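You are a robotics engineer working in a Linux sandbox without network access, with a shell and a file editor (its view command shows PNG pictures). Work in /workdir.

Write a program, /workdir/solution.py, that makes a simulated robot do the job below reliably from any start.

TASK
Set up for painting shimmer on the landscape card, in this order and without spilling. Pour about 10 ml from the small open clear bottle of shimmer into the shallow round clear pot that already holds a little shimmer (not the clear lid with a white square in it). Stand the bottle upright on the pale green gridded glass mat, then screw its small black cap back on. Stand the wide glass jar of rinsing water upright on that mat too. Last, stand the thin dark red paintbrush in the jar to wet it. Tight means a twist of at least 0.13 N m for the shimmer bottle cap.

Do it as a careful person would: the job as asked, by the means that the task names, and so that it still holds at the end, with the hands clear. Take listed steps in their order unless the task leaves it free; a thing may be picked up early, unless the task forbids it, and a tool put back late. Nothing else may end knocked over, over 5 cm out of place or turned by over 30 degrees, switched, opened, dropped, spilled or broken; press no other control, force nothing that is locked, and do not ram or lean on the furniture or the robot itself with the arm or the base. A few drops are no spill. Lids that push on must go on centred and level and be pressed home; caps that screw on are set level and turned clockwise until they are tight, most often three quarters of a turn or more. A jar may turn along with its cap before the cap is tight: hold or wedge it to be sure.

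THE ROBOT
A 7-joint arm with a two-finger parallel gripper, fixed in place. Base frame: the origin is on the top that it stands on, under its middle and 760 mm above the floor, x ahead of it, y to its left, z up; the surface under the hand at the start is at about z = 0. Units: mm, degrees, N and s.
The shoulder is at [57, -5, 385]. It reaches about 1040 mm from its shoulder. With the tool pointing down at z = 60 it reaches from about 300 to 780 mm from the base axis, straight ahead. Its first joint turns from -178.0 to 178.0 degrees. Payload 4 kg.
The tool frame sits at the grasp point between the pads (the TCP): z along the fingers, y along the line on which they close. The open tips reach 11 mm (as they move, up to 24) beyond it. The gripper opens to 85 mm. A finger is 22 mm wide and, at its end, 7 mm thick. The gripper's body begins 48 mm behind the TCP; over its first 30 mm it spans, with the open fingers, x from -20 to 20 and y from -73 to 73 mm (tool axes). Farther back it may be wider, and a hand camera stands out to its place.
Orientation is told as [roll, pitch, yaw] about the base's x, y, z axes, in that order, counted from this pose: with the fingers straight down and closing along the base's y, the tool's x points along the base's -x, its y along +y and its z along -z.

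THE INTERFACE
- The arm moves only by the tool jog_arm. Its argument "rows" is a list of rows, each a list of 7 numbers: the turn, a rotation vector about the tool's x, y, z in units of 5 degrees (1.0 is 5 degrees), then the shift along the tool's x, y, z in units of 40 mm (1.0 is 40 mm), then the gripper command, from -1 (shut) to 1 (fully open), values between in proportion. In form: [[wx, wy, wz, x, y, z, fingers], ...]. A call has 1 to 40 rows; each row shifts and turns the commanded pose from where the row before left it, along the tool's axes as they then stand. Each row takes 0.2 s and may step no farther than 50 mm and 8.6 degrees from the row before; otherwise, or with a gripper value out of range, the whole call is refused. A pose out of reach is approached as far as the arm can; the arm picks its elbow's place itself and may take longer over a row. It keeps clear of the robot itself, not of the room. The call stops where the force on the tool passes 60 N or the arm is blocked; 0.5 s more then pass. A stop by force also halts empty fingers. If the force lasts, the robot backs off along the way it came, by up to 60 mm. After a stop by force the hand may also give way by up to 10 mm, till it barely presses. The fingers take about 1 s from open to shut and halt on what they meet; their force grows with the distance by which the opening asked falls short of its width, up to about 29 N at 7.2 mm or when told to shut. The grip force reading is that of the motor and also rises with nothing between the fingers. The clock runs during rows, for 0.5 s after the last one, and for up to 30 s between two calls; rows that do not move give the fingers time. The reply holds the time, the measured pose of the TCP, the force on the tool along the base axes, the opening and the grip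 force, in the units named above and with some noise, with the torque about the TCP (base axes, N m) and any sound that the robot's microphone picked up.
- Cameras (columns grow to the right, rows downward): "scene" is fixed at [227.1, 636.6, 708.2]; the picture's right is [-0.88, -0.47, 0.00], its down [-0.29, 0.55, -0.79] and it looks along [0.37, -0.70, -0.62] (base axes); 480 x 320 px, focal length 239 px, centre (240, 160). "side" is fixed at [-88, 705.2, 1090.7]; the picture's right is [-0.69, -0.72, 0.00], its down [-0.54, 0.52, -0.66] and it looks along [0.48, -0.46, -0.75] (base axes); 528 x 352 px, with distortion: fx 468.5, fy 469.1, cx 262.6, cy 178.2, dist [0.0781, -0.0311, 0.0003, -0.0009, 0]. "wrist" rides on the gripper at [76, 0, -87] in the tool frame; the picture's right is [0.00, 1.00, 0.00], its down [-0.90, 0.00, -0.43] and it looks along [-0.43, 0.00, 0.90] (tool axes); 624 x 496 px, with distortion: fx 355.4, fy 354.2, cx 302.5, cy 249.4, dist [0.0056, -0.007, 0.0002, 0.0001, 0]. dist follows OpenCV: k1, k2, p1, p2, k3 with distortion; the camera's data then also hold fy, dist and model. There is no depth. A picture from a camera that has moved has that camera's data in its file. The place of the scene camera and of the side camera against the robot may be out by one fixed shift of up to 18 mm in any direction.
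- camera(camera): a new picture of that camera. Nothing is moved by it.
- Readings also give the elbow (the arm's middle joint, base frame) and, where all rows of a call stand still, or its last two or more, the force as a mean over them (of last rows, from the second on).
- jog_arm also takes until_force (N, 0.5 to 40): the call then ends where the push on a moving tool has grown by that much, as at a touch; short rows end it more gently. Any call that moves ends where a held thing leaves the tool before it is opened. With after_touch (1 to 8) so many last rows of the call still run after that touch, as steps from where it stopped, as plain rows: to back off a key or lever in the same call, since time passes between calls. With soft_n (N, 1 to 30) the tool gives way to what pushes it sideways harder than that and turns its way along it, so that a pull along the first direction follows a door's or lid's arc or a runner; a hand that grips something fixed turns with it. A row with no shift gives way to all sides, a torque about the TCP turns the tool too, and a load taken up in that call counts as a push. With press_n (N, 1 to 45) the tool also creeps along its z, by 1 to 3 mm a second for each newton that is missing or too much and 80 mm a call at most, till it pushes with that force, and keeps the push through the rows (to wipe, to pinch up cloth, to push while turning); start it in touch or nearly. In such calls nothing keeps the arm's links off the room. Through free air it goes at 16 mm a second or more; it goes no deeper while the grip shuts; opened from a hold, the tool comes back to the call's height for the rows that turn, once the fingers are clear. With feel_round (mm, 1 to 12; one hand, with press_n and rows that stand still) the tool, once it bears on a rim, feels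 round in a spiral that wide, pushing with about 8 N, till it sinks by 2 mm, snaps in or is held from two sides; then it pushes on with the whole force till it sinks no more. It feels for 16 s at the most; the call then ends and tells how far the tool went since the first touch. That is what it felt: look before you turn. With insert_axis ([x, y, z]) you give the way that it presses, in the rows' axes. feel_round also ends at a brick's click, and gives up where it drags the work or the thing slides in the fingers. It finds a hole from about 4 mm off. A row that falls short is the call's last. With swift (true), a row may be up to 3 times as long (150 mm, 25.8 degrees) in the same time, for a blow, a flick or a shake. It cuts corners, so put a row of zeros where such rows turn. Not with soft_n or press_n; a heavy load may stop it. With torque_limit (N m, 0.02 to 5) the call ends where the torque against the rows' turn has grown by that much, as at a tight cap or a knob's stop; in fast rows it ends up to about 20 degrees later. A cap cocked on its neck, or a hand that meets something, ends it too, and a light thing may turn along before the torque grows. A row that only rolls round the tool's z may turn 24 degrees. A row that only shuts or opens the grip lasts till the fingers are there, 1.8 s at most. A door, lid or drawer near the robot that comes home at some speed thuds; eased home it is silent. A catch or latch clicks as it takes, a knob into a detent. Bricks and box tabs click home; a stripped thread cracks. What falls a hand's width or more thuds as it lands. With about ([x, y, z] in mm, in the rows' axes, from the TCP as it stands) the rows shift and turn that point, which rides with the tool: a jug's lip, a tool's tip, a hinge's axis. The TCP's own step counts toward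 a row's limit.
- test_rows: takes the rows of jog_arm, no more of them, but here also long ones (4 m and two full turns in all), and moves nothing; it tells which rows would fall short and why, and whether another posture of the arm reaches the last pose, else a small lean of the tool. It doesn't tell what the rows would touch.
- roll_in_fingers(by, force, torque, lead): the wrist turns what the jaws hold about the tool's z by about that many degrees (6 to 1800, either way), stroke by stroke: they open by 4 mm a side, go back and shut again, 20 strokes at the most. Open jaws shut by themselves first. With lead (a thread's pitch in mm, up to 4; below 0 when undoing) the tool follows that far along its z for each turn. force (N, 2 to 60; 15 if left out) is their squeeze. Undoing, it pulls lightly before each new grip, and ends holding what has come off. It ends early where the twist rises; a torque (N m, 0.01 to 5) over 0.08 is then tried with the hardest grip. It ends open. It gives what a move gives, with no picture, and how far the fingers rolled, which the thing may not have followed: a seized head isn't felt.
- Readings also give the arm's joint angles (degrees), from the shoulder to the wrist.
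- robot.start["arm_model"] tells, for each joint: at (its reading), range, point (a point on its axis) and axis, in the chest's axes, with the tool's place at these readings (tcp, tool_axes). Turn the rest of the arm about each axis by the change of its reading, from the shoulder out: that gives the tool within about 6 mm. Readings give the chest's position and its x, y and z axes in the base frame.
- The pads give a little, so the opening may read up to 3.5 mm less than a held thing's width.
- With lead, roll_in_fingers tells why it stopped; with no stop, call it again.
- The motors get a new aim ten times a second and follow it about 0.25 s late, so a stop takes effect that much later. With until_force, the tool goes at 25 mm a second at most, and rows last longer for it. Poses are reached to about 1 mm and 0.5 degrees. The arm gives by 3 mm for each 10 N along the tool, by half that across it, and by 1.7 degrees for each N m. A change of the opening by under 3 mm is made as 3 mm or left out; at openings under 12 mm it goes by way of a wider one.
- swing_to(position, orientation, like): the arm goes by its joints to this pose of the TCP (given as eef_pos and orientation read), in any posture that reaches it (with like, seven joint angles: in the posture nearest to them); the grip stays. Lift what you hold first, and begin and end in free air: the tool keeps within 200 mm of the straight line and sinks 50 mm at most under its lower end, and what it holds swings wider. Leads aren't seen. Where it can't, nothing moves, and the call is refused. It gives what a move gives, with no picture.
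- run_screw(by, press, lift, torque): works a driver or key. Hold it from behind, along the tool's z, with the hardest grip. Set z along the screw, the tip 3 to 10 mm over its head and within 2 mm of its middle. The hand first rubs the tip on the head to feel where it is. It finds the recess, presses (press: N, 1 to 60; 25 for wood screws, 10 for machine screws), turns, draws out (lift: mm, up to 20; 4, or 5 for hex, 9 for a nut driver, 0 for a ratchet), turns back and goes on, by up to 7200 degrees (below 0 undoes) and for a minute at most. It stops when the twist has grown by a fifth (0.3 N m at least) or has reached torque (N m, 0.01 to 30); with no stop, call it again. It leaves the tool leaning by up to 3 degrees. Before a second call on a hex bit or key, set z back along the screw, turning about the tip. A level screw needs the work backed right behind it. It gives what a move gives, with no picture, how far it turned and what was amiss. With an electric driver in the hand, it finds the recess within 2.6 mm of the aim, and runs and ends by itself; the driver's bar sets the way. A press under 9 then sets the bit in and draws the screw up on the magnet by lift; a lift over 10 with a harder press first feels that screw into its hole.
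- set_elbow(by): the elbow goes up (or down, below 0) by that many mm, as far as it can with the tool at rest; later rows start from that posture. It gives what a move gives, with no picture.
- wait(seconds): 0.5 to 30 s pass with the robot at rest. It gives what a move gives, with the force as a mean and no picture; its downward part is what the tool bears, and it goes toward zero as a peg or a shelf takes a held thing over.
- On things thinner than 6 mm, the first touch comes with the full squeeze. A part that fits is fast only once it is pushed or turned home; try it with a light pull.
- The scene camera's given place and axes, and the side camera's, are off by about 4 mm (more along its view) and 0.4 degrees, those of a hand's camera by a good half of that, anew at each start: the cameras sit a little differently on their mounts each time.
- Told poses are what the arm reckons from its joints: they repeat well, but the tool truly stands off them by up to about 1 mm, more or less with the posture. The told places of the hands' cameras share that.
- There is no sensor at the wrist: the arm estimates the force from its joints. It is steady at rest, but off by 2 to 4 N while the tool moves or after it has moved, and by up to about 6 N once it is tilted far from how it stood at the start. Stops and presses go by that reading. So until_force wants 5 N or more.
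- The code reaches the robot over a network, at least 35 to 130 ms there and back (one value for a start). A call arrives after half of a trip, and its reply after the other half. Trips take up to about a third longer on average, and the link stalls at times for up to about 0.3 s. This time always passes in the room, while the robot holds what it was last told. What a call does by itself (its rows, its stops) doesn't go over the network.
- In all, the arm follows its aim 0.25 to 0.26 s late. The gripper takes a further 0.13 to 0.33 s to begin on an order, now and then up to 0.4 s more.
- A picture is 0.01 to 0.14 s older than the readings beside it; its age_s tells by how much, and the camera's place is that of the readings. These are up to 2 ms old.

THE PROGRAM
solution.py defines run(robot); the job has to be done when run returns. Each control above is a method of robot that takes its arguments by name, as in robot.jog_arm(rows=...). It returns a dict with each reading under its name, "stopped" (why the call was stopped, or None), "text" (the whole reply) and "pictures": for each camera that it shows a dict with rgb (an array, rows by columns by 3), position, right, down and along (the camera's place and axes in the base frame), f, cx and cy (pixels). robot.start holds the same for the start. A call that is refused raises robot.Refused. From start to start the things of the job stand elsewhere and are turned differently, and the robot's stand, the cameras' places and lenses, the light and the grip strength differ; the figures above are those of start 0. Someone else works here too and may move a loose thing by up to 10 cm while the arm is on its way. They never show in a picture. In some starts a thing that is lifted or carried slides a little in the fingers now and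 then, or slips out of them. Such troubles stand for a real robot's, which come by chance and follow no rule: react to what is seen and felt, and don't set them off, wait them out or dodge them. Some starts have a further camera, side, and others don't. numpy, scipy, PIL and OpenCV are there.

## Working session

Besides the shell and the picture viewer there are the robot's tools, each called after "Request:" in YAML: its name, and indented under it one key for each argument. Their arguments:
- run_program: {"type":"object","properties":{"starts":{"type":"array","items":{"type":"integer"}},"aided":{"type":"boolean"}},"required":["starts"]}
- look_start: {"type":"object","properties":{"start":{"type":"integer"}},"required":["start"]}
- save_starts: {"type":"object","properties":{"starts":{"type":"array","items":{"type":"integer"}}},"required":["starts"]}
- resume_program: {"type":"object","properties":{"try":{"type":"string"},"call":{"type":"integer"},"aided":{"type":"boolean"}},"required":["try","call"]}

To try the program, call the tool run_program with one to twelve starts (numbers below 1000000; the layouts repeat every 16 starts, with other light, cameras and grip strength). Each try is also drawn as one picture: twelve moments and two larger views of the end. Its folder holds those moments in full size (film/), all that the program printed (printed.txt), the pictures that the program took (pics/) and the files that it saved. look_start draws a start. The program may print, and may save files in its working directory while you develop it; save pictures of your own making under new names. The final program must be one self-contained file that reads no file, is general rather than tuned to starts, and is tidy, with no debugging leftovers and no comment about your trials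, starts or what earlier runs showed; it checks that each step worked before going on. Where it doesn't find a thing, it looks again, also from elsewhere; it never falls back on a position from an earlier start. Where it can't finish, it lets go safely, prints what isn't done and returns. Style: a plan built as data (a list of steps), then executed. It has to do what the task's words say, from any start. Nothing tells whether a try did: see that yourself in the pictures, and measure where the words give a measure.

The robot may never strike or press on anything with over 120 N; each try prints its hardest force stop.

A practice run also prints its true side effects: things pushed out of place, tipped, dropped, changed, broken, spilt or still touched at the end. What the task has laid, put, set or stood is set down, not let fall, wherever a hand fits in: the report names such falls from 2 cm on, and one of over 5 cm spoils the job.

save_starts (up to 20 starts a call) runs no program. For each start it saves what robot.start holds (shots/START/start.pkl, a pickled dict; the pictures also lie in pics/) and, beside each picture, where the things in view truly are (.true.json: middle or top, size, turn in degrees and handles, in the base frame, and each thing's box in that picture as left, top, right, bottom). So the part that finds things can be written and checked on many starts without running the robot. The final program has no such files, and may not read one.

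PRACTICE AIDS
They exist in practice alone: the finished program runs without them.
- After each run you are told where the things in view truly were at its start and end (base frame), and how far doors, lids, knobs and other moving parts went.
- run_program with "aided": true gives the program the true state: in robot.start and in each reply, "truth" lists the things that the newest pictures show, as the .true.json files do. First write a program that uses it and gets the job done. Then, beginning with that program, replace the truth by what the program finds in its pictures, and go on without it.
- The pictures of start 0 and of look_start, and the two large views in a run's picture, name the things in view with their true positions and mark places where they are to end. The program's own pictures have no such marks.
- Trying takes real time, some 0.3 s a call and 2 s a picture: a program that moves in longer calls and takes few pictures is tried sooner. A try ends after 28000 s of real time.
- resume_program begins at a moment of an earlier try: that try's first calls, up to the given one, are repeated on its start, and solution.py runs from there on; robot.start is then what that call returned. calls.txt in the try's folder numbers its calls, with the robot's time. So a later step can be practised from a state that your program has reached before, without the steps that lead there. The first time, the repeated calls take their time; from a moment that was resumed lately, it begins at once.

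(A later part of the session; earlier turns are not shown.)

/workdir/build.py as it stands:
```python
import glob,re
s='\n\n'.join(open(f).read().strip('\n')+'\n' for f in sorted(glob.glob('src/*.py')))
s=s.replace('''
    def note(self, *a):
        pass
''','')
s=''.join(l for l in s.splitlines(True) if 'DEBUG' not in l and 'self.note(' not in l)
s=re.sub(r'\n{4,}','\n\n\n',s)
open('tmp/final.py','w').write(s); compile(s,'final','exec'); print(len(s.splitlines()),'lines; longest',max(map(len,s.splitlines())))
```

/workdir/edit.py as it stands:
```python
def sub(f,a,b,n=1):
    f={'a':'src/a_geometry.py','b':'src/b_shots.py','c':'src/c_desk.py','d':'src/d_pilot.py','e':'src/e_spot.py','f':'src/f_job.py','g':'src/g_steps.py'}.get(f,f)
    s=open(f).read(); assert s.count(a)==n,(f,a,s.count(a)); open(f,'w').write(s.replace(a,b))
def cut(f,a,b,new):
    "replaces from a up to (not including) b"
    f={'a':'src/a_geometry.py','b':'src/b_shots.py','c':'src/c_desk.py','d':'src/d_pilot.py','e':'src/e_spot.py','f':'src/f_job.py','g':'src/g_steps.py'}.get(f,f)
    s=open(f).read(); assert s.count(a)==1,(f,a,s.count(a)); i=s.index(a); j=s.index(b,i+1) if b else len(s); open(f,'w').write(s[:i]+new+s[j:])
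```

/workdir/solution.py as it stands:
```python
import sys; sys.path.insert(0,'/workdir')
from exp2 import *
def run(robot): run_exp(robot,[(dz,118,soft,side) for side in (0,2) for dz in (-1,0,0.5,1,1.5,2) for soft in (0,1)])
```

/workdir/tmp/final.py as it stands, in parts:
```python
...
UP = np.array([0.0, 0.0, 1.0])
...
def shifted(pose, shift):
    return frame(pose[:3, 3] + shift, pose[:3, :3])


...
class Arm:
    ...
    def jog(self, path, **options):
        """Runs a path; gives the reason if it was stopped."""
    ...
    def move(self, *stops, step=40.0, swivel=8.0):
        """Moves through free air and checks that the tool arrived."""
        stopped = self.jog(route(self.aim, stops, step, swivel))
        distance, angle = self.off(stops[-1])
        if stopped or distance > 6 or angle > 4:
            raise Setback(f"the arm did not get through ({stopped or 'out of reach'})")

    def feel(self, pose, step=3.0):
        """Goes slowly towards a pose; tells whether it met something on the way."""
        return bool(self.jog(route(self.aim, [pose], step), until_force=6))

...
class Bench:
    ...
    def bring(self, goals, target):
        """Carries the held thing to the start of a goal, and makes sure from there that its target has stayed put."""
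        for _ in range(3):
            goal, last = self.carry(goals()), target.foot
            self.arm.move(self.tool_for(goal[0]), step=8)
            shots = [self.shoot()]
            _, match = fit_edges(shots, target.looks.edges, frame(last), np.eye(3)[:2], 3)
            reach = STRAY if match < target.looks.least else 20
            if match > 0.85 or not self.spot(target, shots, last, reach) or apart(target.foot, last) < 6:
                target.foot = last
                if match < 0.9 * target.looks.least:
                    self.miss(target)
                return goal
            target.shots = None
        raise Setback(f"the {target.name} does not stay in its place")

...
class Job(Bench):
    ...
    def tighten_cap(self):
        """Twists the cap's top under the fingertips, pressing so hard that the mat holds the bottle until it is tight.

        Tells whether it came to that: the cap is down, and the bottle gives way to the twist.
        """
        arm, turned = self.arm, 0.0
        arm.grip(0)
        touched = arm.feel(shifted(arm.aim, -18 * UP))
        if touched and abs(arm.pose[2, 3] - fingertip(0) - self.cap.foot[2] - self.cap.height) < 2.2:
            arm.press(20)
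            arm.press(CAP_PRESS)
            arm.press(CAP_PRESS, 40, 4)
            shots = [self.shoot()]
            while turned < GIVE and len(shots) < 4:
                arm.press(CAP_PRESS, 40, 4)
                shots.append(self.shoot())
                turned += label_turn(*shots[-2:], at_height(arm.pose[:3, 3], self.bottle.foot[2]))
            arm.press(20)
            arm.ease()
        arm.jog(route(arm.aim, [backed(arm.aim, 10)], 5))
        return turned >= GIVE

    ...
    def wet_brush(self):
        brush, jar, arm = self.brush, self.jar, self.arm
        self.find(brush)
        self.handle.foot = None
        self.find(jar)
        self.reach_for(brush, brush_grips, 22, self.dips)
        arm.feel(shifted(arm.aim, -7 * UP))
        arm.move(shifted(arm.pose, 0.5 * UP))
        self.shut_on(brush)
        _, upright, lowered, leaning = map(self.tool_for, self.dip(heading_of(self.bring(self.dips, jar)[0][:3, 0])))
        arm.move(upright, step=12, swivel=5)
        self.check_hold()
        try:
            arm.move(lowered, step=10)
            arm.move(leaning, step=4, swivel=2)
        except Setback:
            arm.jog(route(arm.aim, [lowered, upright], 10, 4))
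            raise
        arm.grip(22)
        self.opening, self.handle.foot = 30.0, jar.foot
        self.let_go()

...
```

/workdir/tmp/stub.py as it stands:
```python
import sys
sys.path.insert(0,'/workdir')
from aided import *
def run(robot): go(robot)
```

```bash
cd /workdir && cat src/b_shots.py src/c_desk.py
```

```text
# ---------------------------------------------------------------- pictures

MAT_SIDE, MAT_TOP = 356.0, 5.0
LENS = np.array([76.0, 0.0, -87.0])
LENS_TILT = 25.4


def lattice(centre, half, cell, z=0.0):
    """A level square grid of points; rows run along y and columns along x."""
    ticks = cell * np.arange(-round(half / cell), round(half / cell) + 1)
    x, y = np.meshgrid(centre[0] + ticks, centre[1] + ticks)
    return np.dstack([x, y, np.full_like(x, z)])


def blurred(image, sigma):
    return cv2.GaussianBlur(np.asarray(image, np.float32), (0, 0), sigma)


def disc(radius):
    return cv2.getStructuringElement(cv2.MORPH_ELLIPSE, (2 * round(radius) + 1,) * 2)


class Shot:
    """A picture with its camera. `tones` holds log brightness, green over red, and green over blue."""

    def __init__(self, picture, tool=None, gap=None):
        self.rgb = np.ascontiguousarray(picture["rgb"])
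        self.told = frame(picture["position"], np.column_stack([picture[k] for k in ("right", "down", "along")]))
        if tool is not None:
            self.told[:3, 3] = placed(tool, LENS)
        self.camera, self.tool = self.told, tool
        self.focal = np.array([picture["f"], picture.get("fy", picture["f"])])
        self.middle = np.array([picture["cx"], picture["cy"]])
        self.dist = np.array(picture.get("dist", np.zeros(5)), float)
        red, green, blue = np.log(self.rgb.astype(np.float32) + 6).transpose(2, 0, 1)
        self.tones = np.dstack([(red + green + blue) / 3, green - red, green - blue])
        self.clear = np.ones(self.rgb.shape[:2], np.uint8)
        if tool is not None:
            for box in hand_boxes(gap)[:5]:
                self.hide(placed(tool, np.stack(np.meshgrid(*(box + [-3, 3])), -1).reshape(-1, 3)))

    @property
    def eye(self):
        return self.camera[:3, 3]

    def hide(self, points):
        """Leaves out the part of the picture that these points enclose."""
        seen = (points - self.eye) @ self.camera[:3, :3]
        pixels = seen[:, :2] / np.maximum(seen[:, 2:], 2.0) * self.focal + self.middle
        cv2.fillConvexPoly(self.clear, cv2.convexHull(pixels.astype(np.int32)), 0)

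    def sight(self, pixel):
        """The line of sight through a pixel, in the camera's axes."""
        bent = (np.asarray(pixel) - self.middle) / self.focal
        return unit(np.r_[cv2.undistortPoints(bent.reshape(1, 1, 2), np.eye(3), self.dist).ravel(), 1.0])

    def project(self, points):
        seen = (points - self.eye) @ self.camera[:3, :3]
        x, y = np.moveaxis(seen[..., :2] / np.maximum(seen[..., 2:], 1e-3), -1, 0)
        rr = np.minimum(x * x + y * y, 3.0)
        k1, k2, p1, p2, k3 = self.dist
        gain = 1 + rr * (k1 + rr * (k2 + rr * k3))
        bent = np.stack([x * gain + 2 * p1 * x * y + p2 * (rr + 2 * x * x),
                         y * gain + 2 * p2 * x * y + p1 * (rr + 2 * y * y)], -1)
        return np.where((rr < 3.0)[..., None], bent * self.focal + self.middle, -99.0)

    def sample(self, points, image=None):
        """The tones (or another image) at a 2D array of points, and which of them are in view."""
        pixels = self.project(points).astype(np.float32)
        values = cv2.remap(self.tones if image is None else image, pixels, None, cv2.INTER_LINEAR,
                           borderMode=cv2.BORDER_REPLICATE)
        return values, cv2.remap(self.clear, pixels, None, cv2.INTER_NEAREST) > 0


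@dataclass
class Mat:
    centre: np.ndarray
    heading: float

    def inside(self, points):
        """How far points lie within the mat's outline (below 0 outside)."""
        local = (np.asarray(points) - self.centre) @ turn(self.heading * UP)
        return MAT_SIDE / 2 - np.abs(local[..., :2]).max(-1)

    def floor(self, point):
        """Height of the surface under a point."""
        return MAT_TOP if self.inside(point) > 0 else 0.0


def find_mat(shots, around, reach):
    """The pale square on the dark desk, or None."""
    cell = 5.0
    grid = lattice(around, reach, cell, MAT_TOP)
    slopes, count = np.zeros(grid.shape[:2] + (2,), np.float32), np.zeros(grid.shape[:2], np.float32)
    for shot in shots:
        tones, seen = shot.sample(grid)
        seen = cv2.erode(seen.astype(np.uint8), disc(3))
        slope = np.dstack(np.gradient(blurred(tones[..., 0], 2.0))[::-1])
        slopes += seen[..., None] * slope / (np.linalg.norm(slope, axis=2, keepdims=True) + 0.06)
        count += seen
    slopes /= np.maximum(count, 1)[..., None]
    half = int(0.72 * MAT_SIDE / cell)
    run = np.linspace(-0.45, 0.45, 64)[:, None] * MAT_SIDE
    best, found = 0.25, None
    for heading in np.arange(0.0, 90.0, 2.0):
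        kernel = np.zeros((2 * half + 1, 2 * half + 1, 2), np.float32)
        for side in heading + np.arange(0, 360, 90):
            edge = np.rint((along(side) * MAT_SIDE / 2 + run * along(side + 90)) / cell).astype(int) + half
            np.add.at(kernel, (edge[:, 1], edge[:, 0]), -along(side)[:2] / (4 * len(run)))
        score = sum(cv2.filter2D(slopes[..., k], -1, kernel[..., k], borderType=cv2.BORDER_CONSTANT) for k in (0, 1))
        if score.max() > best:
            best, found = score.max(), Mat(grid.reshape(-1, 3)[score.argmax()], heading)
    return found


def viewing_poses(target, azimuth, slant, distance):
    """The two hand poses that show the target, clear of the fingers, from this far off along this line of sight."""
    eye = target - distance * (along(azimuth) * np.sin(np.radians(slant)) - UP * np.cos(np.radians(slant)))
    poses = [hand_pose(eye, azimuth + 180, LENS_TILT / 2 - slant), hand_pose(eye, azimuth, LENS_TILT / 2 + slant)]
    return [pose @ frame(-LENS) for pose in poses]


def feature_crossings(shots):
    """A function of the camera mount's correction: by how much the sight lines to matched features miss each other."""
    sift = cv2.SIFT_create(1200, contrastThreshold=0.02, enable_precise_upscale=True)
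    sights, looks = [], []
    for shot in shots:
        features, look = sift.detectAndCompute(cv2.cvtColor(shot.rgb, cv2.COLOR_RGB2GRAY), shot.clear)
        sights.append([shot.sight(feature.pt) for feature in features])
        looks.append(look)
    matches = [(i, j, sights[i][best.queryIdx], sights[j][best.trainIdx])
               for i, j in itertools.combinations([k for k, seen in enumerate(sights) if len(seen) > 1], 2)
               if np.linalg.norm(shots[i].eye - shots[j].eye) > 60
               for best, second in cv2.BFMatcher().knnMatch(looks[i], looks[j], k=2)
               if best.distance < 0.7 * second.distance]
    if len(matches) < 30:
        return lambda mount: np.zeros(1)
    first, second, first_sight, second_sight = map(np.array, zip(*matches))
    told = np.array([shot.told for shot in shots])

    def crossings(mount):
        cameras = told @ mount
        a = np.einsum("nij,nj->ni", cameras[first, :3, :3], first_sight)
        b = np.einsum("nij,nj->ni", cameras[second, :3, :3], second_sight)
        base, normal = cameras[second, :3, 3] - cameras[first, :3, 3], np.cross(a, b)
        depth = (np.cross(base, b) * normal).sum(1) / (normal * normal).sum(1)
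        return (base * unit(normal)).sum(1), cameras[first, 2, 3] + depth * a[:, 2]

    miss, height = crossings(np.eye(4))
    sound = (np.abs(miss) < 15) & (height > -20) & (height < 100)
    _, pair, counts = np.unique(first * len(shots) + second, return_inverse=True, return_counts=True)
    DEBUG.append((crossings, sound))
    return lambda mount: (crossings(mount)[0] / np.sqrt(counts[pair] + 8))[sound]


HAND_EDGES = (((-10.8, 42.55, 5.0), (-10.8, 42.55, -20.0)), ((6.0, 42.55, 10.8), (-6.0, 42.55, 10.8)),
              ((5.0, 57.4, -16.0), (5.0, 57.4, -9.0)), ((5.0, 67.5, -31.6), (5.0, 64.5, -30.6)))


def camera_mount(shots):
    """The correction to the wrist camera's told place that suits the open hand's outline and the desk's features."""
    crossings, lens = feature_crossings(shots), shots[0]
    image = blurred(np.mean([np.minimum(shot.tones[..., 0], 4.5) for shot in shots], 0), 0.8)
    ends = np.array(HAND_EDGES)
    ends = np.concatenate([ends, ends[:, ::-1] * [1, -1, 1]])
    points = placed(lens.tool, np.linspace(ends[:, 0], ends[:, 1], 8, axis=1))

    def mount(fix):
        return frame(fix[:3], turn(fix[3:]))

    def pixels(fix):
        lens.camera = lens.told @ mount(fix)
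        return lens.project(points)

    fix = np.zeros(6)
    for reach in (24, 8, 3):
        start, ticks = pixels(fix), np.arange(-reach, reach, 0.1)
        normals = unit(start[:, -1:] - start[:, :1])[..., ::-1] * [-1, 1]
        lines = (start[:, :, None] + ticks[:, None] * normals[:, :, None]).reshape(-1, len(ticks), 2).astype(np.float32)
        slope = ndimage.gaussian_filter1d(cv2.remap(image, lines, None, cv2.INTER_LINEAR, borderMode=cv2.BORDER_REPLICATE), 6, order=1)
        offsets, sharp = ticks[slope.argmax(1)].reshape(start.shape[:2]), slope.max(1) > 0.006

        def misses(fix):
            outline = ((pixels(fix) - start) * normals).sum(2) - offsets
            return np.r_[outline.ravel()[sharp], crossings(mount(fix)), fix[:3] / 2.5, fix[3:] / 0.25]

        fix = optimize.least_squares(misses, fix, loss="soft_l1").x
    DEBUG.append((((pixels(fix) - start) * normals).sum(2) - offsets, sharp, start + offsets[..., None] * normals))
    return mount(fix)
# ---------------------------------------------------------------- the desk and what stands on it

CELL = 4.0
LOW, TALLEST = 24.0, 112.0
STAND = np.array([[-115.0, -150.0, 0.0], [125.0, 220.0, 105.0]])


@dataclass(eq=False)
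class Round:
    """An upright round thing. `foot` is the middle of its base; `taper` lists (height, radius) pairs.

    `shots` holds close pictures of it for as long as it has not been touched since.
    """
    name: str
    radius: float
    height: float
    looks: "Looks" = None
    taper: tuple = ()
    foot: np.ndarray = None
    heading: float = 0.0
    shots: list = None

    @property
    def pose(self):
        return frame(self.foot, turn(self.heading * UP))

    @property
    def tall(self):
        return 50 < self.height

    def radius_at(self, z):
        return np.interp(z, *zip((0, self.radius), *self.taper))

    def shell(self, margin=0.0):
        """Points on its surface, in its own frame."""
        ring = along(np.arange(0, 360, 15.0))
        return np.concatenate([(self.radius_at(z) + margin) * ring + z * UP for z in np.linspace(0, self.height + margin, 15)])

    def distance(self, points):
        return np.maximum(apart(points, self.foot) - self.radius, points[..., 2] - self.foot[2] - self.height)


@dataclass(eq=False)
class Brush:
    """`foot` is its middle as it lies, and `heading` leads from the bristles to the end of the handle."""
    name: str
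    radius: float
    length: float
    foot: np.ndarray = None
    heading: float = 0.0
    shots: list = None
    tall = False

    @property
    def pose(self):
        return frame(self.foot + self.radius * UP, turn(self.heading * UP))

    def shell(self, margin=0.0):
        line = np.linspace(-1, 1, 19)[:, None] * [self.length / 2 + margin, 0, 0]
        return np.concatenate([line + [0, side * (self.radius + margin), 0] for side in (-1, 1)])

    def distance(self, points):
        local = placed(np.linalg.inv(self.pose), points)
        local[..., 0] -= np.clip(local[..., 0], -self.length / 2, self.length / 2)
        return np.linalg.norm(local, axis=-1) - self.radius


class Desk:
    """The heights of what stands on the desk, and the desk's outline, beyond which there may be a wall."""

    def __init__(self, shots, mat, base):
        self.mat, self.base = mat, base
        self.grid = lattice(mat.centre, 680, CELL)
        self.inside = mat.inside(self.grid)
        views = [shot.sample(self.grid) for shot in shots]
        self.mat_tone, self.desk_tone = (np.median(np.concatenate([tones[seen & where] for tones, seen in views]), 0)
                                         for where in (self.inside > 15, np.abs(self.inside + 80) < 60))
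        self.views = []
        self.bare, self.seen = np.zeros((2, *self.inside.shape), bool)
        self.depth = self.covered = self.heights = self.air = None

    def cell(self, points):
        return (np.asarray(points)[..., :2] - self.grid[0, 0, :2]) / CELL

    def index(self, points):
        """The rows and columns of the cells under these points."""
        return tuple(np.moveaxis(np.clip(np.rint(self.cell(points)).astype(int), 0, len(self.grid) - 1), -1, 0)[::-1])

    def lookup(self, layer, points):
        return layer[self.index(points)]

    def add(self, shot, things):
        """Notes where a picture shows the bare desk or mat, and what the things of the job hide in it."""
        tones, seen = shot.sample(self.grid, blurred(shot.tones, 1.5))
        from_desk, from_mat = tones - self.desk_tone, tones - self.mat_tone
        desk = (np.abs(from_desk[..., 1]) < 0.06) & (np.abs(from_desk[..., 2]) < 0.07)
        mat = (from_mat[..., 1] > -0.04) & (np.abs(from_mat[..., 2]) < 0.06)
        bare = ndimage.binary_opening(np.where(self.inside > -12, mat, desk) & seen, disc(1))
        explained = np.zeros(bare.shape, np.uint8)
        for thing in things:
            shell = placed(thing.pose, thing.shell(5))
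            shadow = shot.eye + (shell - shot.eye) * shot.eye[2] / (shot.eye[2] - shell[:, 2:])
            cv2.fillConvexPoly(explained, cv2.convexHull(np.rint(self.cell(shadow)).astype(np.int32)), 1)
        self.views.append((shot.eye, bare, seen & ~bare & (explained == 0)))
        self.bare |= bare
        self.seen |= seen

    def carve(self, things):
        """Maps the space that no picture sees through. Where it hides no bare ground, it counts as low."""
        parts, _ = ndimage.label(ndimage.binary_opening(self.bare, disc(2)) | (self.inside > -20))
        reach = (parts == parts[self.inside > 0][0]) | (apart(self.grid, self.base) < 400)
        for thing in things:
            reach |= thing.distance(self.grid) < 10
        top = cv2.fillConvexPoly(np.zeros(reach.shape, np.uint8), cv2.convexHull(np.argwhere(reach.T).astype(np.int32)), 1)
        self.depth = CELL * (ndimage.distance_transform_edt(top) - ndimage.distance_transform_edt(top == 0))
        self.covered = ~self.bare & (self.depth > 0) & (np.any([hidden for *_, hidden in self.views], 0) | ~self.seen)
        fringe = ndimage.binary_dilation(self.covered, disc(1))
        kinds = [(bare + 2 * ndimage.binary_erosion(hidden & ~fringe, disc(1))).astype(np.uint8) for _, bare, hidden in self.views]
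        levels = np.arange(0.0, TALLEST + 40, CELL)
        heights, standing = np.zeros(top.shape), self.covered.copy()
        for z in levels[levels <= TALLEST]:
            behind = []
            for (eye, _, _), kind in zip(self.views, kinds):
                scale, (x, y) = eye[2] / (eye[2] - z), self.cell(eye)
                stretch = np.array([[scale, 0, x * (1 - scale)], [0, scale, y * (1 - scale)]])
                behind.append(cv2.warpAffine(kind, stretch, kind.shape, flags=cv2.INTER_NEAREST | cv2.WARP_INVERSE_MAP))
            behind = np.array(behind)
            standing &= ~(behind == 1).any(0)
            heights[standing & ((behind == 2).any(0) | ((z <= LOW) & (self.inside < -12)))] = z
        self.heights = ndimage.grey_opening(heights, 2)
        self.air = CELL * ndimage.distance_transform_edt(self.heights[..., None] < np.maximum(levels, 1)) - CELL / 2

    def clearance(self, points, things):
        """How near each row of points comes to the wall, the robot's stand, the clutter and the things."""
        z = points[..., 2]
        gaps = np.min([self.lookup(self.depth, points) - 4 - np.maximum(z - 60, 0) / 4,
                       np.maximum(STAND[0] - points, points - STAND[1]).max(-1), apart(points, self.base) - 110], 0)
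        low = z < TALLEST + 36
        air = self.air[(*self.index(points[low]), np.maximum(z[low] / CELL, 0).astype(int))]
        gaps[low] = np.min([gaps[low], air, *(thing.distance(points[low]) for thing in things)], 0)
        return np.minimum(gaps.min(-1), 40.0)
```

```bash
cd /workdir && cat src/e_spot.py
```

```text
# ---------------------------------------------------------------- telling the things in pictures
#
# The desk and the mat are both green, and the things of the job are not. An edge of a round thing is
# (radius, height, from, to, sign): an arc on either hand, in degrees from the side that faces the camera
# (90 is the outline's flank), across which the picture gets greener outwards (sign 1) or inwards (-1).


def flanks(radius, low, high):
    return [(radius, z, 88, 88, 1) for z in np.arange(low, high, 2.5)]


@dataclass
class Looks:
    """`face` is the inner radius, outer radius and height of a ring that shows `tone`, counted from the desk's, give or take `spread`."""
    edges: tuple
    face: tuple
    tone: tuple
    spread: tuple
    least: float


BOTTLE = Looks(((18.3, 0, 0, 85, 1), (18.6, 42, 95, 130, 1), *flanks(18.8, 2, 45)),
               (0, 10, 24), (0.9, -0.15, -0.03), (0.7, 0.06, 0.09), 0.62)
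CAP = Looks(((13.2, 13, 90, 180, 1), (13.0, 4, 0, 90, 1)), (0, 8, 14), (-0.25, -0.16, -0.07), (0.5, 0.07, 0.08), 0.55)
POT = Looks(((33.0, 3, 0, 90, 1), (31.6, 16, 90, 180, 1)), (24, 31, 10), (0.7, -0.12, 0.02), (0.5, 0.035, 0.04), 0.45)
JAR = Looks(((32.8, 72, 90, 180, 1), (33.6, 66, 0, 90, 1), (29.3, 71, 0, 180, -1), (34.7, 2, 0, 85, 1)),
            (0, 20, 35), (0.35, -0.09, -0.02), (1.5, 0.1, 0.1), 0.38)


def contour(edges, eye):
    """Points on the edges as seen from an eye in the thing's frame, and the directions in which they get greener.

    Points of the left and the right side alternate.
    """
    points, normals = [], []
    for radius, z, first, last, sign in edges:
        flank = np.degrees(np.arccos(min(1.0, radius / np.hypot(*eye[:2]))))
        first, last = np.interp([first, last], [0, 90, 180], [0, flank, 180])
        count = 1 + int(radius * np.radians(last - first) / 2.5)
        arc = first + (last - first) * (np.arange(count) + 0.5) / count
        outward = along(heading_of(eye) + np.outer(arc, [1, -1]).ravel())
        points.append(radius * outward + z * UP)
        normals.append(sign * outward)
    return np.concatenate(points), np.concatenate(normals)


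def edge_steps(shot, edges, pose, shifts, width):
    """How clearly a picture shows each edge point (about 1 at best) for each shift of the pose, and which are in view."""
    points, normals = contour(edges, placed(np.linalg.inv(pose), shot.eye))
    image = blurred(shot.tones, max(0.7, 0.5 * width * shot.focal[0] / np.linalg.norm(shot.eye - pose[:3, 3])))
    (inner, _), (outer, seen) = (shot.sample(placed(pose, points + side * width * normals) + shifts[:, None], image)
                                 for side in (-1, 1))
    brighter, greener, _ = np.moveaxis(outer - inner, 2, 0)
    on_mat = pose[2, 3] > MAT_TOP / 2
    step = greener / 0.04 + np.maximum(brighter, 0) / 0.25 if on_mat else greener / 0.07
    return seen * (np.tanh(step) + 0.25 * np.tanh(np.abs(brighter) / 0.3)), seen


def fit_edges(shots, edges, pose, axes, reach):
    """The pose, shifted along two axes by up to `reach`, that suits the pictures best; and how well both sides do."""
    shots = [shot for shot in shots if shot.sample(placed(pose, contour(edges, np.ones(3) * 99)[0])[None])[1].mean() > 0.2]
    if not shots:
        return pose, 0.0
    for half, cell, width in ((reach, 1.5, 1.6), (2.0, 0.25, 0.8)):
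        shifts = lattice((0, 0), half, cell)[..., :2].reshape(-1, 2) @ axes
        steps, seen = (np.hstack(parts) for parts in zip(*(edge_steps(shot, edges, pose, shifts, width) for shot in shots)))
        pose = shifted(pose, shifts[(steps.sum(1) / (seen.sum(1) + 10)).argmax()])
    total, count = 0.0, 0
    for shot in shots:
        steps, seen = (part.reshape(-1, 2) for part in edge_steps(shot, edges, pose, np.zeros((1, 3)), 1.6))
        total, count = total + steps[seen.all(1)].sum(0).min(), count + seen.all(1).sum()
    return pose, total / max(count, 0.5 * len(steps))


def arc_map(shots, edges, grid, cell):
    """How nearly the pictures show the arcs of a round thing that stands at each point of a grid."""
    total, weight = np.zeros((2, *grid.shape[:2]), np.float32)
    arcs = [edge for edge in edges if edge[3] > edge[2]]
    for shot, (radius, z, first, last, sign) in itertools.product(shots, arcs):
        green, seen = shot.sample(grid + z * UP, blurred(shot.tones[..., 1], 1.0))
        slope = sign * np.dstack(np.gradient(blurred(green, 0.8))[::-1])
        slope *= seen[..., None] / (np.linalg.norm(slope, axis=2, keepdims=True) + 0.012)
        facing = np.degrees(np.arccos(np.clip((unit(slope + 1e-9) * unit((shot.eye - grid)[..., :2] + 1e-9)).sum(2), -1, 1)))
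        slope[(facing < first - 10) | (facing > last + 10)] = 0
        offsets = lattice((0, 0), radius + cell, cell)[..., :2] + 1e-9
        ring = np.maximum(1 - np.abs(np.linalg.norm(offsets, axis=2) - radius) / cell, 0)
        total += sum(cv2.filter2D(slope[..., k], -1, ring * unit(offsets)[..., k]) for k in (0, 1))
        weight += cv2.filter2D(seen.astype(np.float32), -1, ring) * (last - first) / 180
    whole = sum(radius * (last - first) for radius, _, first, last, _ in arcs) * np.pi / 90 / cell
    return total / (weight + 0.5 * whole)


def tone_map(shots, looks, desk_tone, grid, cell):
    """How nearly the best picture shows the tone of a thing that stands at each point of a grid: 0 to 1."""
    inner, outer, z = looks.face
    radii = apart(lattice((0, 0), outer, cell), (0, 0))
    likeness, face = np.zeros(grid.shape[:2]), ((radii >= inner) & (radii <= outer)).astype(np.float32)
    for shot in shots:
        tones, seen = shot.sample(grid + z * UP, blurred(shot.tones, 1.0))
        count = cv2.filter2D(seen.astype(np.float32), -1, face)
        tones = cv2.filter2D(tones * seen[..., None], -1, face) / np.maximum(count, 1)[..., None]
        unlike = (((tones - desk_tone - looks.tone) / looks.spread) ** 2).sum(2)
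        likeness = np.maximum(likeness, np.exp(-unlike / 2) * (count > face.sum() / 2))
    return likeness


def find_round(shots, looks, desk, around, reach):
    """The foot of a thing with these looks within reach of a point, or None."""
    cell = 3.0
    grid = lattice(around, reach + 45, cell, MAT_TOP / 2)
    likeness = tone_map(shots, looks, desk.desk_tone, grid, cell)
    score = arc_map(shots, looks.edges, grid, cell) * likeness * (apart(grid, around) < reach)
    peaks = (score == ndimage.maximum_filter(score, 7)) & (score > 0.03)
    best, found = looks.least * np.interp(reach, [8, 30, 130], [0.7, 0.85, 1.0]), None
    for _, place, like in sorted(zip(-score[peaks], grid[peaks].tolist(), likeness[peaks]))[:6]:
        pose, match = fit_edges(shots, looks.edges, frame(at_height(place, desk.mat.floor(place))), np.eye(3)[:2], 6)
        DEBUG.append((match, like, pose[:3, 3]))
        if match * like > best:
            best, found = match * like, pose[:3, 3]
    return found


DEBUG = []
RED_LENGTH, RED_MIDDLE = 142.0, 18.0
BOTTLE_RADIUS, BOTTLE_HEIGHT, BORE, LABEL_LINE = 18.5, 74.0, 17.2, 40.5


def find_brush(shots, desk, around, reach, z):
    """The middle of the dark red brush, lying at this height, and its heading from the bristles; or None."""
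    cell = max(0.6, reach / 350)
    grid = lattice(around, reach + 110, cell, z)
    total, count = np.zeros((*grid.shape[:2], 4), np.float32), np.zeros((*grid.shape[:2], 1), np.float32)
    for shot in shots:
        tones, seen = shot.sample(grid)
        ridge = cv2.morphologyEx(blurred(tones[..., 1], 0.6 / cell), cv2.MORPH_BLACKHAT, disc(7 / cell))
        total += seen[..., None] * np.dstack([ridge, tones - desk.desk_tone])
        count += seen[..., None]
    ridge, _, green, yellow = np.moveaxis(total / np.maximum(count, 1), 2, 0)
    parts, _ = ndimage.label((ridge > 0.14) & (green < -0.25) & (yellow < 0.15), np.ones((3, 3)))
    for label, box in enumerate(ndimage.find_objects(parts), 1):
        inside = parts[box] == label
        if inside.sum() * cell ** 2 < 250:
            continue
        points, strength = grid[box][inside], ridge[box][inside]
        centre = np.average(points, 0, strength)
        axes = np.linalg.svd((points - centre) * strength[:, None], full_matrices=False)[2]
        run, across = ((points - centre) @ axes[:2].T).T
        middle = centre + (run.max() + run.min()) / 2 * axes[0]
        if abs(np.ptp(run) - RED_LENGTH) < 10 and across.std() < 2.6 and apart(middle, around) < reach + RED_MIDDLE:
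            ends = [ferrule_contrast(shots, middle + side * np.ptp(run) / 2 * axes[0], side * axes[0]) for side in (-1, 1)]
            DEBUG.append((np.ptp(run), across.std(), *ends, centre))
            handle = axes[0] * (1 if ends[0] > ends[1] else -1)
            return middle - RED_MIDDLE * handle, heading_of(handle)
    return None


def ferrule_contrast(shots, end, onward):
    """How clearly a grey ferrule and then dark bristles go on from an end of the red handle."""
    contrast = 0.0
    for first, last, tone, scale in ((3, 20, 1, 0.04), (25, 30, 0, 0.3)):
        line = end + np.arange(first, last, 0.5)[:, None] * onward
        strip = line + np.array([-4.5, -1.0, 0.0, 1.0, 4.5])[:, None, None] * np.cross(UP, onward)
        cuts = [tones[:, seen.all(0), tone] for tones, seen in (shot.sample(strip) for shot in shots)]
        dips = [np.minimum(cut[0], cut[4]) - cut[1:4].mean(0) for cut in cuts]
        contrast += np.tanh(np.median(np.concatenate([*dips, [0.0]])) / scale)
    return contrast


def liquid_level(shots, foot):
    """The height of the shimmer in the standing bottle, or None.

    It is read where the pale surface meets the far wall, against the dark line round the top of the label.
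    """
    heights, total = np.arange(8.0, 52.0, 0.1), 0.0
    for shot in shots:
        def wall(radius, zs):
            ring = radius * along(heading_of(foot - shot.eye) + np.linspace(-60, 60, 40))
            return shot.sample(foot + zs[:, None, None] * UP + ring, blurred(shot.tones, 0.7))[0]

        offsets = np.arange(-6.0, 6.0, 0.1)
        label = wall(-BOTTLE_RADIUS, LABEL_LINE + offsets)[..., 0]
        line = np.tanh((ndimage.grey_closing(label, (35, 1)) - label) / 0.25).mean(1) * np.exp(-offsets ** 2 / 18)
        tones = wall(BORE, heights + offsets[line.argmax()])
        tones[..., 0] = np.minimum(tones[..., 0], np.median(tones[:150, 10:30, 0]) + 0.15)
        brighter, greener, _ = np.moveaxis(20 * ndimage.gaussian_filter1d(tones, 8, 0, order=1), 2, 0)
        total += (np.tanh(np.maximum(-brighter, 0) / 0.25) + np.tanh(np.maximum(greener, 0) / 0.06) / 2).mean(1) / len(shots)
    peaks = (total == ndimage.maximum_filter1d(total, 41)) & (total > max(0.35, 0.7 * total.max()))
    if not peaks.any():
        return None
    return np.average(heights, weights=(np.abs(heights - heights[peaks][0]) < 2.5) * np.maximum(total - 0.7 * total[peaks][0], 0))


def neck_moved(before, after, grasp):
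    """How much better a shift of the held bottle's mouth against the hand explains two pictures than no shift does."""
    slides = np.stack(np.meshgrid(np.arange(-12.0, 12.1, 0.5), 0.0, np.arange(-28.0, 12.1)), -1).reshape(-1, 3)
    mouth = np.arange(6.5, 12.0, 0.15)[:, None, None] * along(np.linspace(60, 300, 30)) + BOTTLE_HEIGHT * UP

    def edges(shot, slides):
        tones, _ = shot.sample(placed(shot.tool @ grasp, mouth.reshape(-1, 3) + slides[:, None]), blurred(shot.tones[..., 0], 0.8))
        steps = np.tanh(np.abs(np.gradient(tones.reshape(len(slides), *mouth.shape[:2]), axis=1)) / 0.03)
        return unit((steps - steps.mean(1, keepdims=True)).reshape(len(slides), -1) + 1e-9)

    likeness = edges(after, slides) @ edges(before, np.zeros((1, 3)))[0]
    slight = (np.abs(slides) <= [1.5, 0.0, 2.0]).all(1)
    DEBUG.append((slides[likeness.argmax()], likeness[slight].max(), likeness[~slight].max()))
    return likeness[~slight].max() - likeness[slight].max()


def cap_slide(shot, pose):
    """By how much the held cap seems to lie beyond this pose along its x, going by its dark lower edge."""
    slides = np.arange(-9.0, 9.0, 0.1)
    points, normals = contour([(12.6, 0.8, 0, 60, 1)], placed(np.linalg.inv(pose), shot.eye))
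    inner, outer = (shot.sample(placed(pose, points + slides[:, None, None] * [1, 0, 0] + side * normals),
                                blurred(shot.tones[..., 0], 1.0))[0] for side in (-0.4, 0.4))
    return slides[np.minimum(outer - inner, 1.0).mean(1).argmax()]


def label_turn(before, after, foot):
    """By how many degrees the bottle's label has followed the camera clockwise between two pictures."""
    def strip(shot, offset):
        bearings = heading_of(shot.eye - foot) + offset + np.arange(-40.0, 41.0)
        tones = shot.sample(foot + np.arange(10.0, 42.0)[:, None, None] * UP + BOTTLE_RADIUS * along(bearings))[0][..., 0]
        tones = np.tanh((blurred(tones, 2) - blurred(tones, 8)) / 0.1)
        return unit((tones - tones.mean(1, keepdims=True)).ravel())

    swing = wrap(heading_of(before.eye - foot) - heading_of(after.eye - foot))
    return max(np.arange(-6.0, swing + 6), key=lambda t: strip(before, (t - swing) / 2) @ strip(after, (swing - t) / 2))


def leans_in_jar(shots, desk, foot):
    """Whether all pictures show the red handle leaning out over the rim of the jar at this foot."""
    headings, leans = (grid.ravel() for grid in np.meshgrid(np.arange(0.0, 360.0, 3.0), np.radians(np.arange(24.0, 46.0, 2.0))))
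    ways = along(headings) * np.sin(leans)[:, None] + UP * np.cos(leans)[:, None]
    lines = (foot + 29 * along(headings) + 75 * UP)[:, None] + np.arange(0.0, 70.0, 2.0)[:, None] * ways[:, None]
    red = [shot.sample(lines, cv2.erode(blurred(shot.tones[..., 1], 1.0), disc(3)))[0] < desk.desk_tone[1] - 0.3 for shot in shots]
    DEBUG.append(np.mean(red, 2).min(0).max())
    return np.mean(red, 2).min(0).max() > 0.7
```

```bash
cd /workdir && cp -r src old/src_033 && python - <<'E'
from edit import *
sub('g',"        arm.move(shifted(arm.pose, 0.5 * UP))\n","        arm.jog(2 * [shifted(arm.pose, -1.2 * UP)])\n")
sub('g',"touched = arm.feel(shifted(arm.aim, -18 * UP))","touched = arm.feel(shifted(arm.aim, -27 * UP))")
sub('f',"if match < 0.9 * target.looks.least:","if match < 0.8 * target.looks.least:")
E
python build.py && cp tmp/stub.py solution.py && cat aided.py
```

```text
1688 lines; longest 141
"development harness: the real program, with logging; truth (if given) is only printed"
from dev import *
import traceback
NAMES={'shimmer bottle':'shimmer bottle','cap':'shimmer bottle cap','shimmer pot':'clear shimmer pot','rinsing jar':'rinsing jar','red paintbrush':'fine red paintbrush'}
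class Aided(Job):
    tag='s'
    def shoot(self):
        self.robot.tag=self.tag+':'+sys._getframe(1).f_code.co_name.replace('<listcomp>','view'); shot=super().shoot()
        t=self.held and self.robot.now.get(NAMES[self.held.name])
        if t:
            P=self.arm.pose@self.grasp
            c=placed(P,[0,0,getattr(self.held,'height',0)/2]); print('  HELD',self.held.name,((t['centre']-c)@self.arm.pose[:3,:3]).round(1),t['tilt'],round(np.degrees(np.arccos(min(1,P[2,2])))))
        b,c=self.robot.now.get('shimmer bottle'),self.robot.now.get('shimmer bottle cap')
        if b and c and self.tag in('screw_cap',): print('  YAW',b['yaw'],(b['yaw']-c['yaw'])%360)
        return shot
    def note(self,*a): print('  NOTE',*[round(float(x),2) if isinstance(x,float) else x for x in a])
    def find(self,thing):
        old=self.tag; self.tag=old+'/'+thing.name.split()[-1]
        try: return super().find(thing)
        finally: self.tag=old
    def spot(self,thing,shots,around,reach):
        DEBUG.clear(); ok=super().spot(thing,shots,around,reach); t=self.robot.truth.get(NAMES[thing.name])
        sc=sorted([round(float(d[0]*d[1]),2) for d in DEBUG],reverse=True)[:2] if isinstance(thing,Round) else ''
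        print('  SPOT',thing.name.split()[-1],reach,'ok' if ok else 'MISS',sc,(thing.foot-t['centre'])[:2].round(1) if t and thing.foot is not None else '')
        return ok
    def plan_grip(self,thing,*a):
        t0=time.time(); r=super().plan_grip(thing,*a); print('  PLAN',thing.name,round(time.time()-t0),'s'); return r
    def recover(self):
        traceback.print_exc(file=open('trace.txt','a')); dump(self,f'state_setback{self.robot.n}.pkl'); return super().recover()
def dump(J,name):
    r=J.robot; J.robot=J.arm.robot=None
    try: pickle.dump((J.__dict__,r.truth,r.n),open(name,'wb'))
    finally: J.robot=J.arm.robot=r
def restore(path,robot=None,cls=None):
    cls=cls or Aided; d,T,n=pickle.load(open(path,'rb')); J=cls.__new__(cls); J.__dict__.update(d)
    if robot is not None:
        robot.truth={**T,**robot.truth}; robot.n=n; robot.last=J.arm.reading
    J.robot=J.arm.robot=robot; J.T=T
    return J
class Tee:
    def __init__(s,f): s.f=f; s.keep=[]
    def write(s,x):
        s.f.write(x)
        if x.startswith('Setback'): s.keep.append(x[:110])
    def flush(s): pass
def go(robot,cls=Aided,only=None):
    r=Spy(robot); out=sys.stdout; sys.stdout=tee=Tee(open('log.txt','w',buffering=1)); log=tee.keep
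    J=cls(r)
    for label,step,done in PLAN[:only]:
        J.tag={'survey':'s'}.get(step.__name__,step.__name__); t0=time.time()
        try: perform(J,step,done)
        except Exception as e:
            traceback.print_exc(file=open('trace.txt','a')); log.append(f'FAILED {label} #{r.n} {e!r}'); dump(J,'state_failed.pkl'); break
        log.append(f'{step.__name__} #{r.n} {time.time()-t0:.0f}s'); dump(J,f'state_{step.__name__}.pkl')
    print('; '.join(log)); sys.stdout=out; print('; '.join(log))
```

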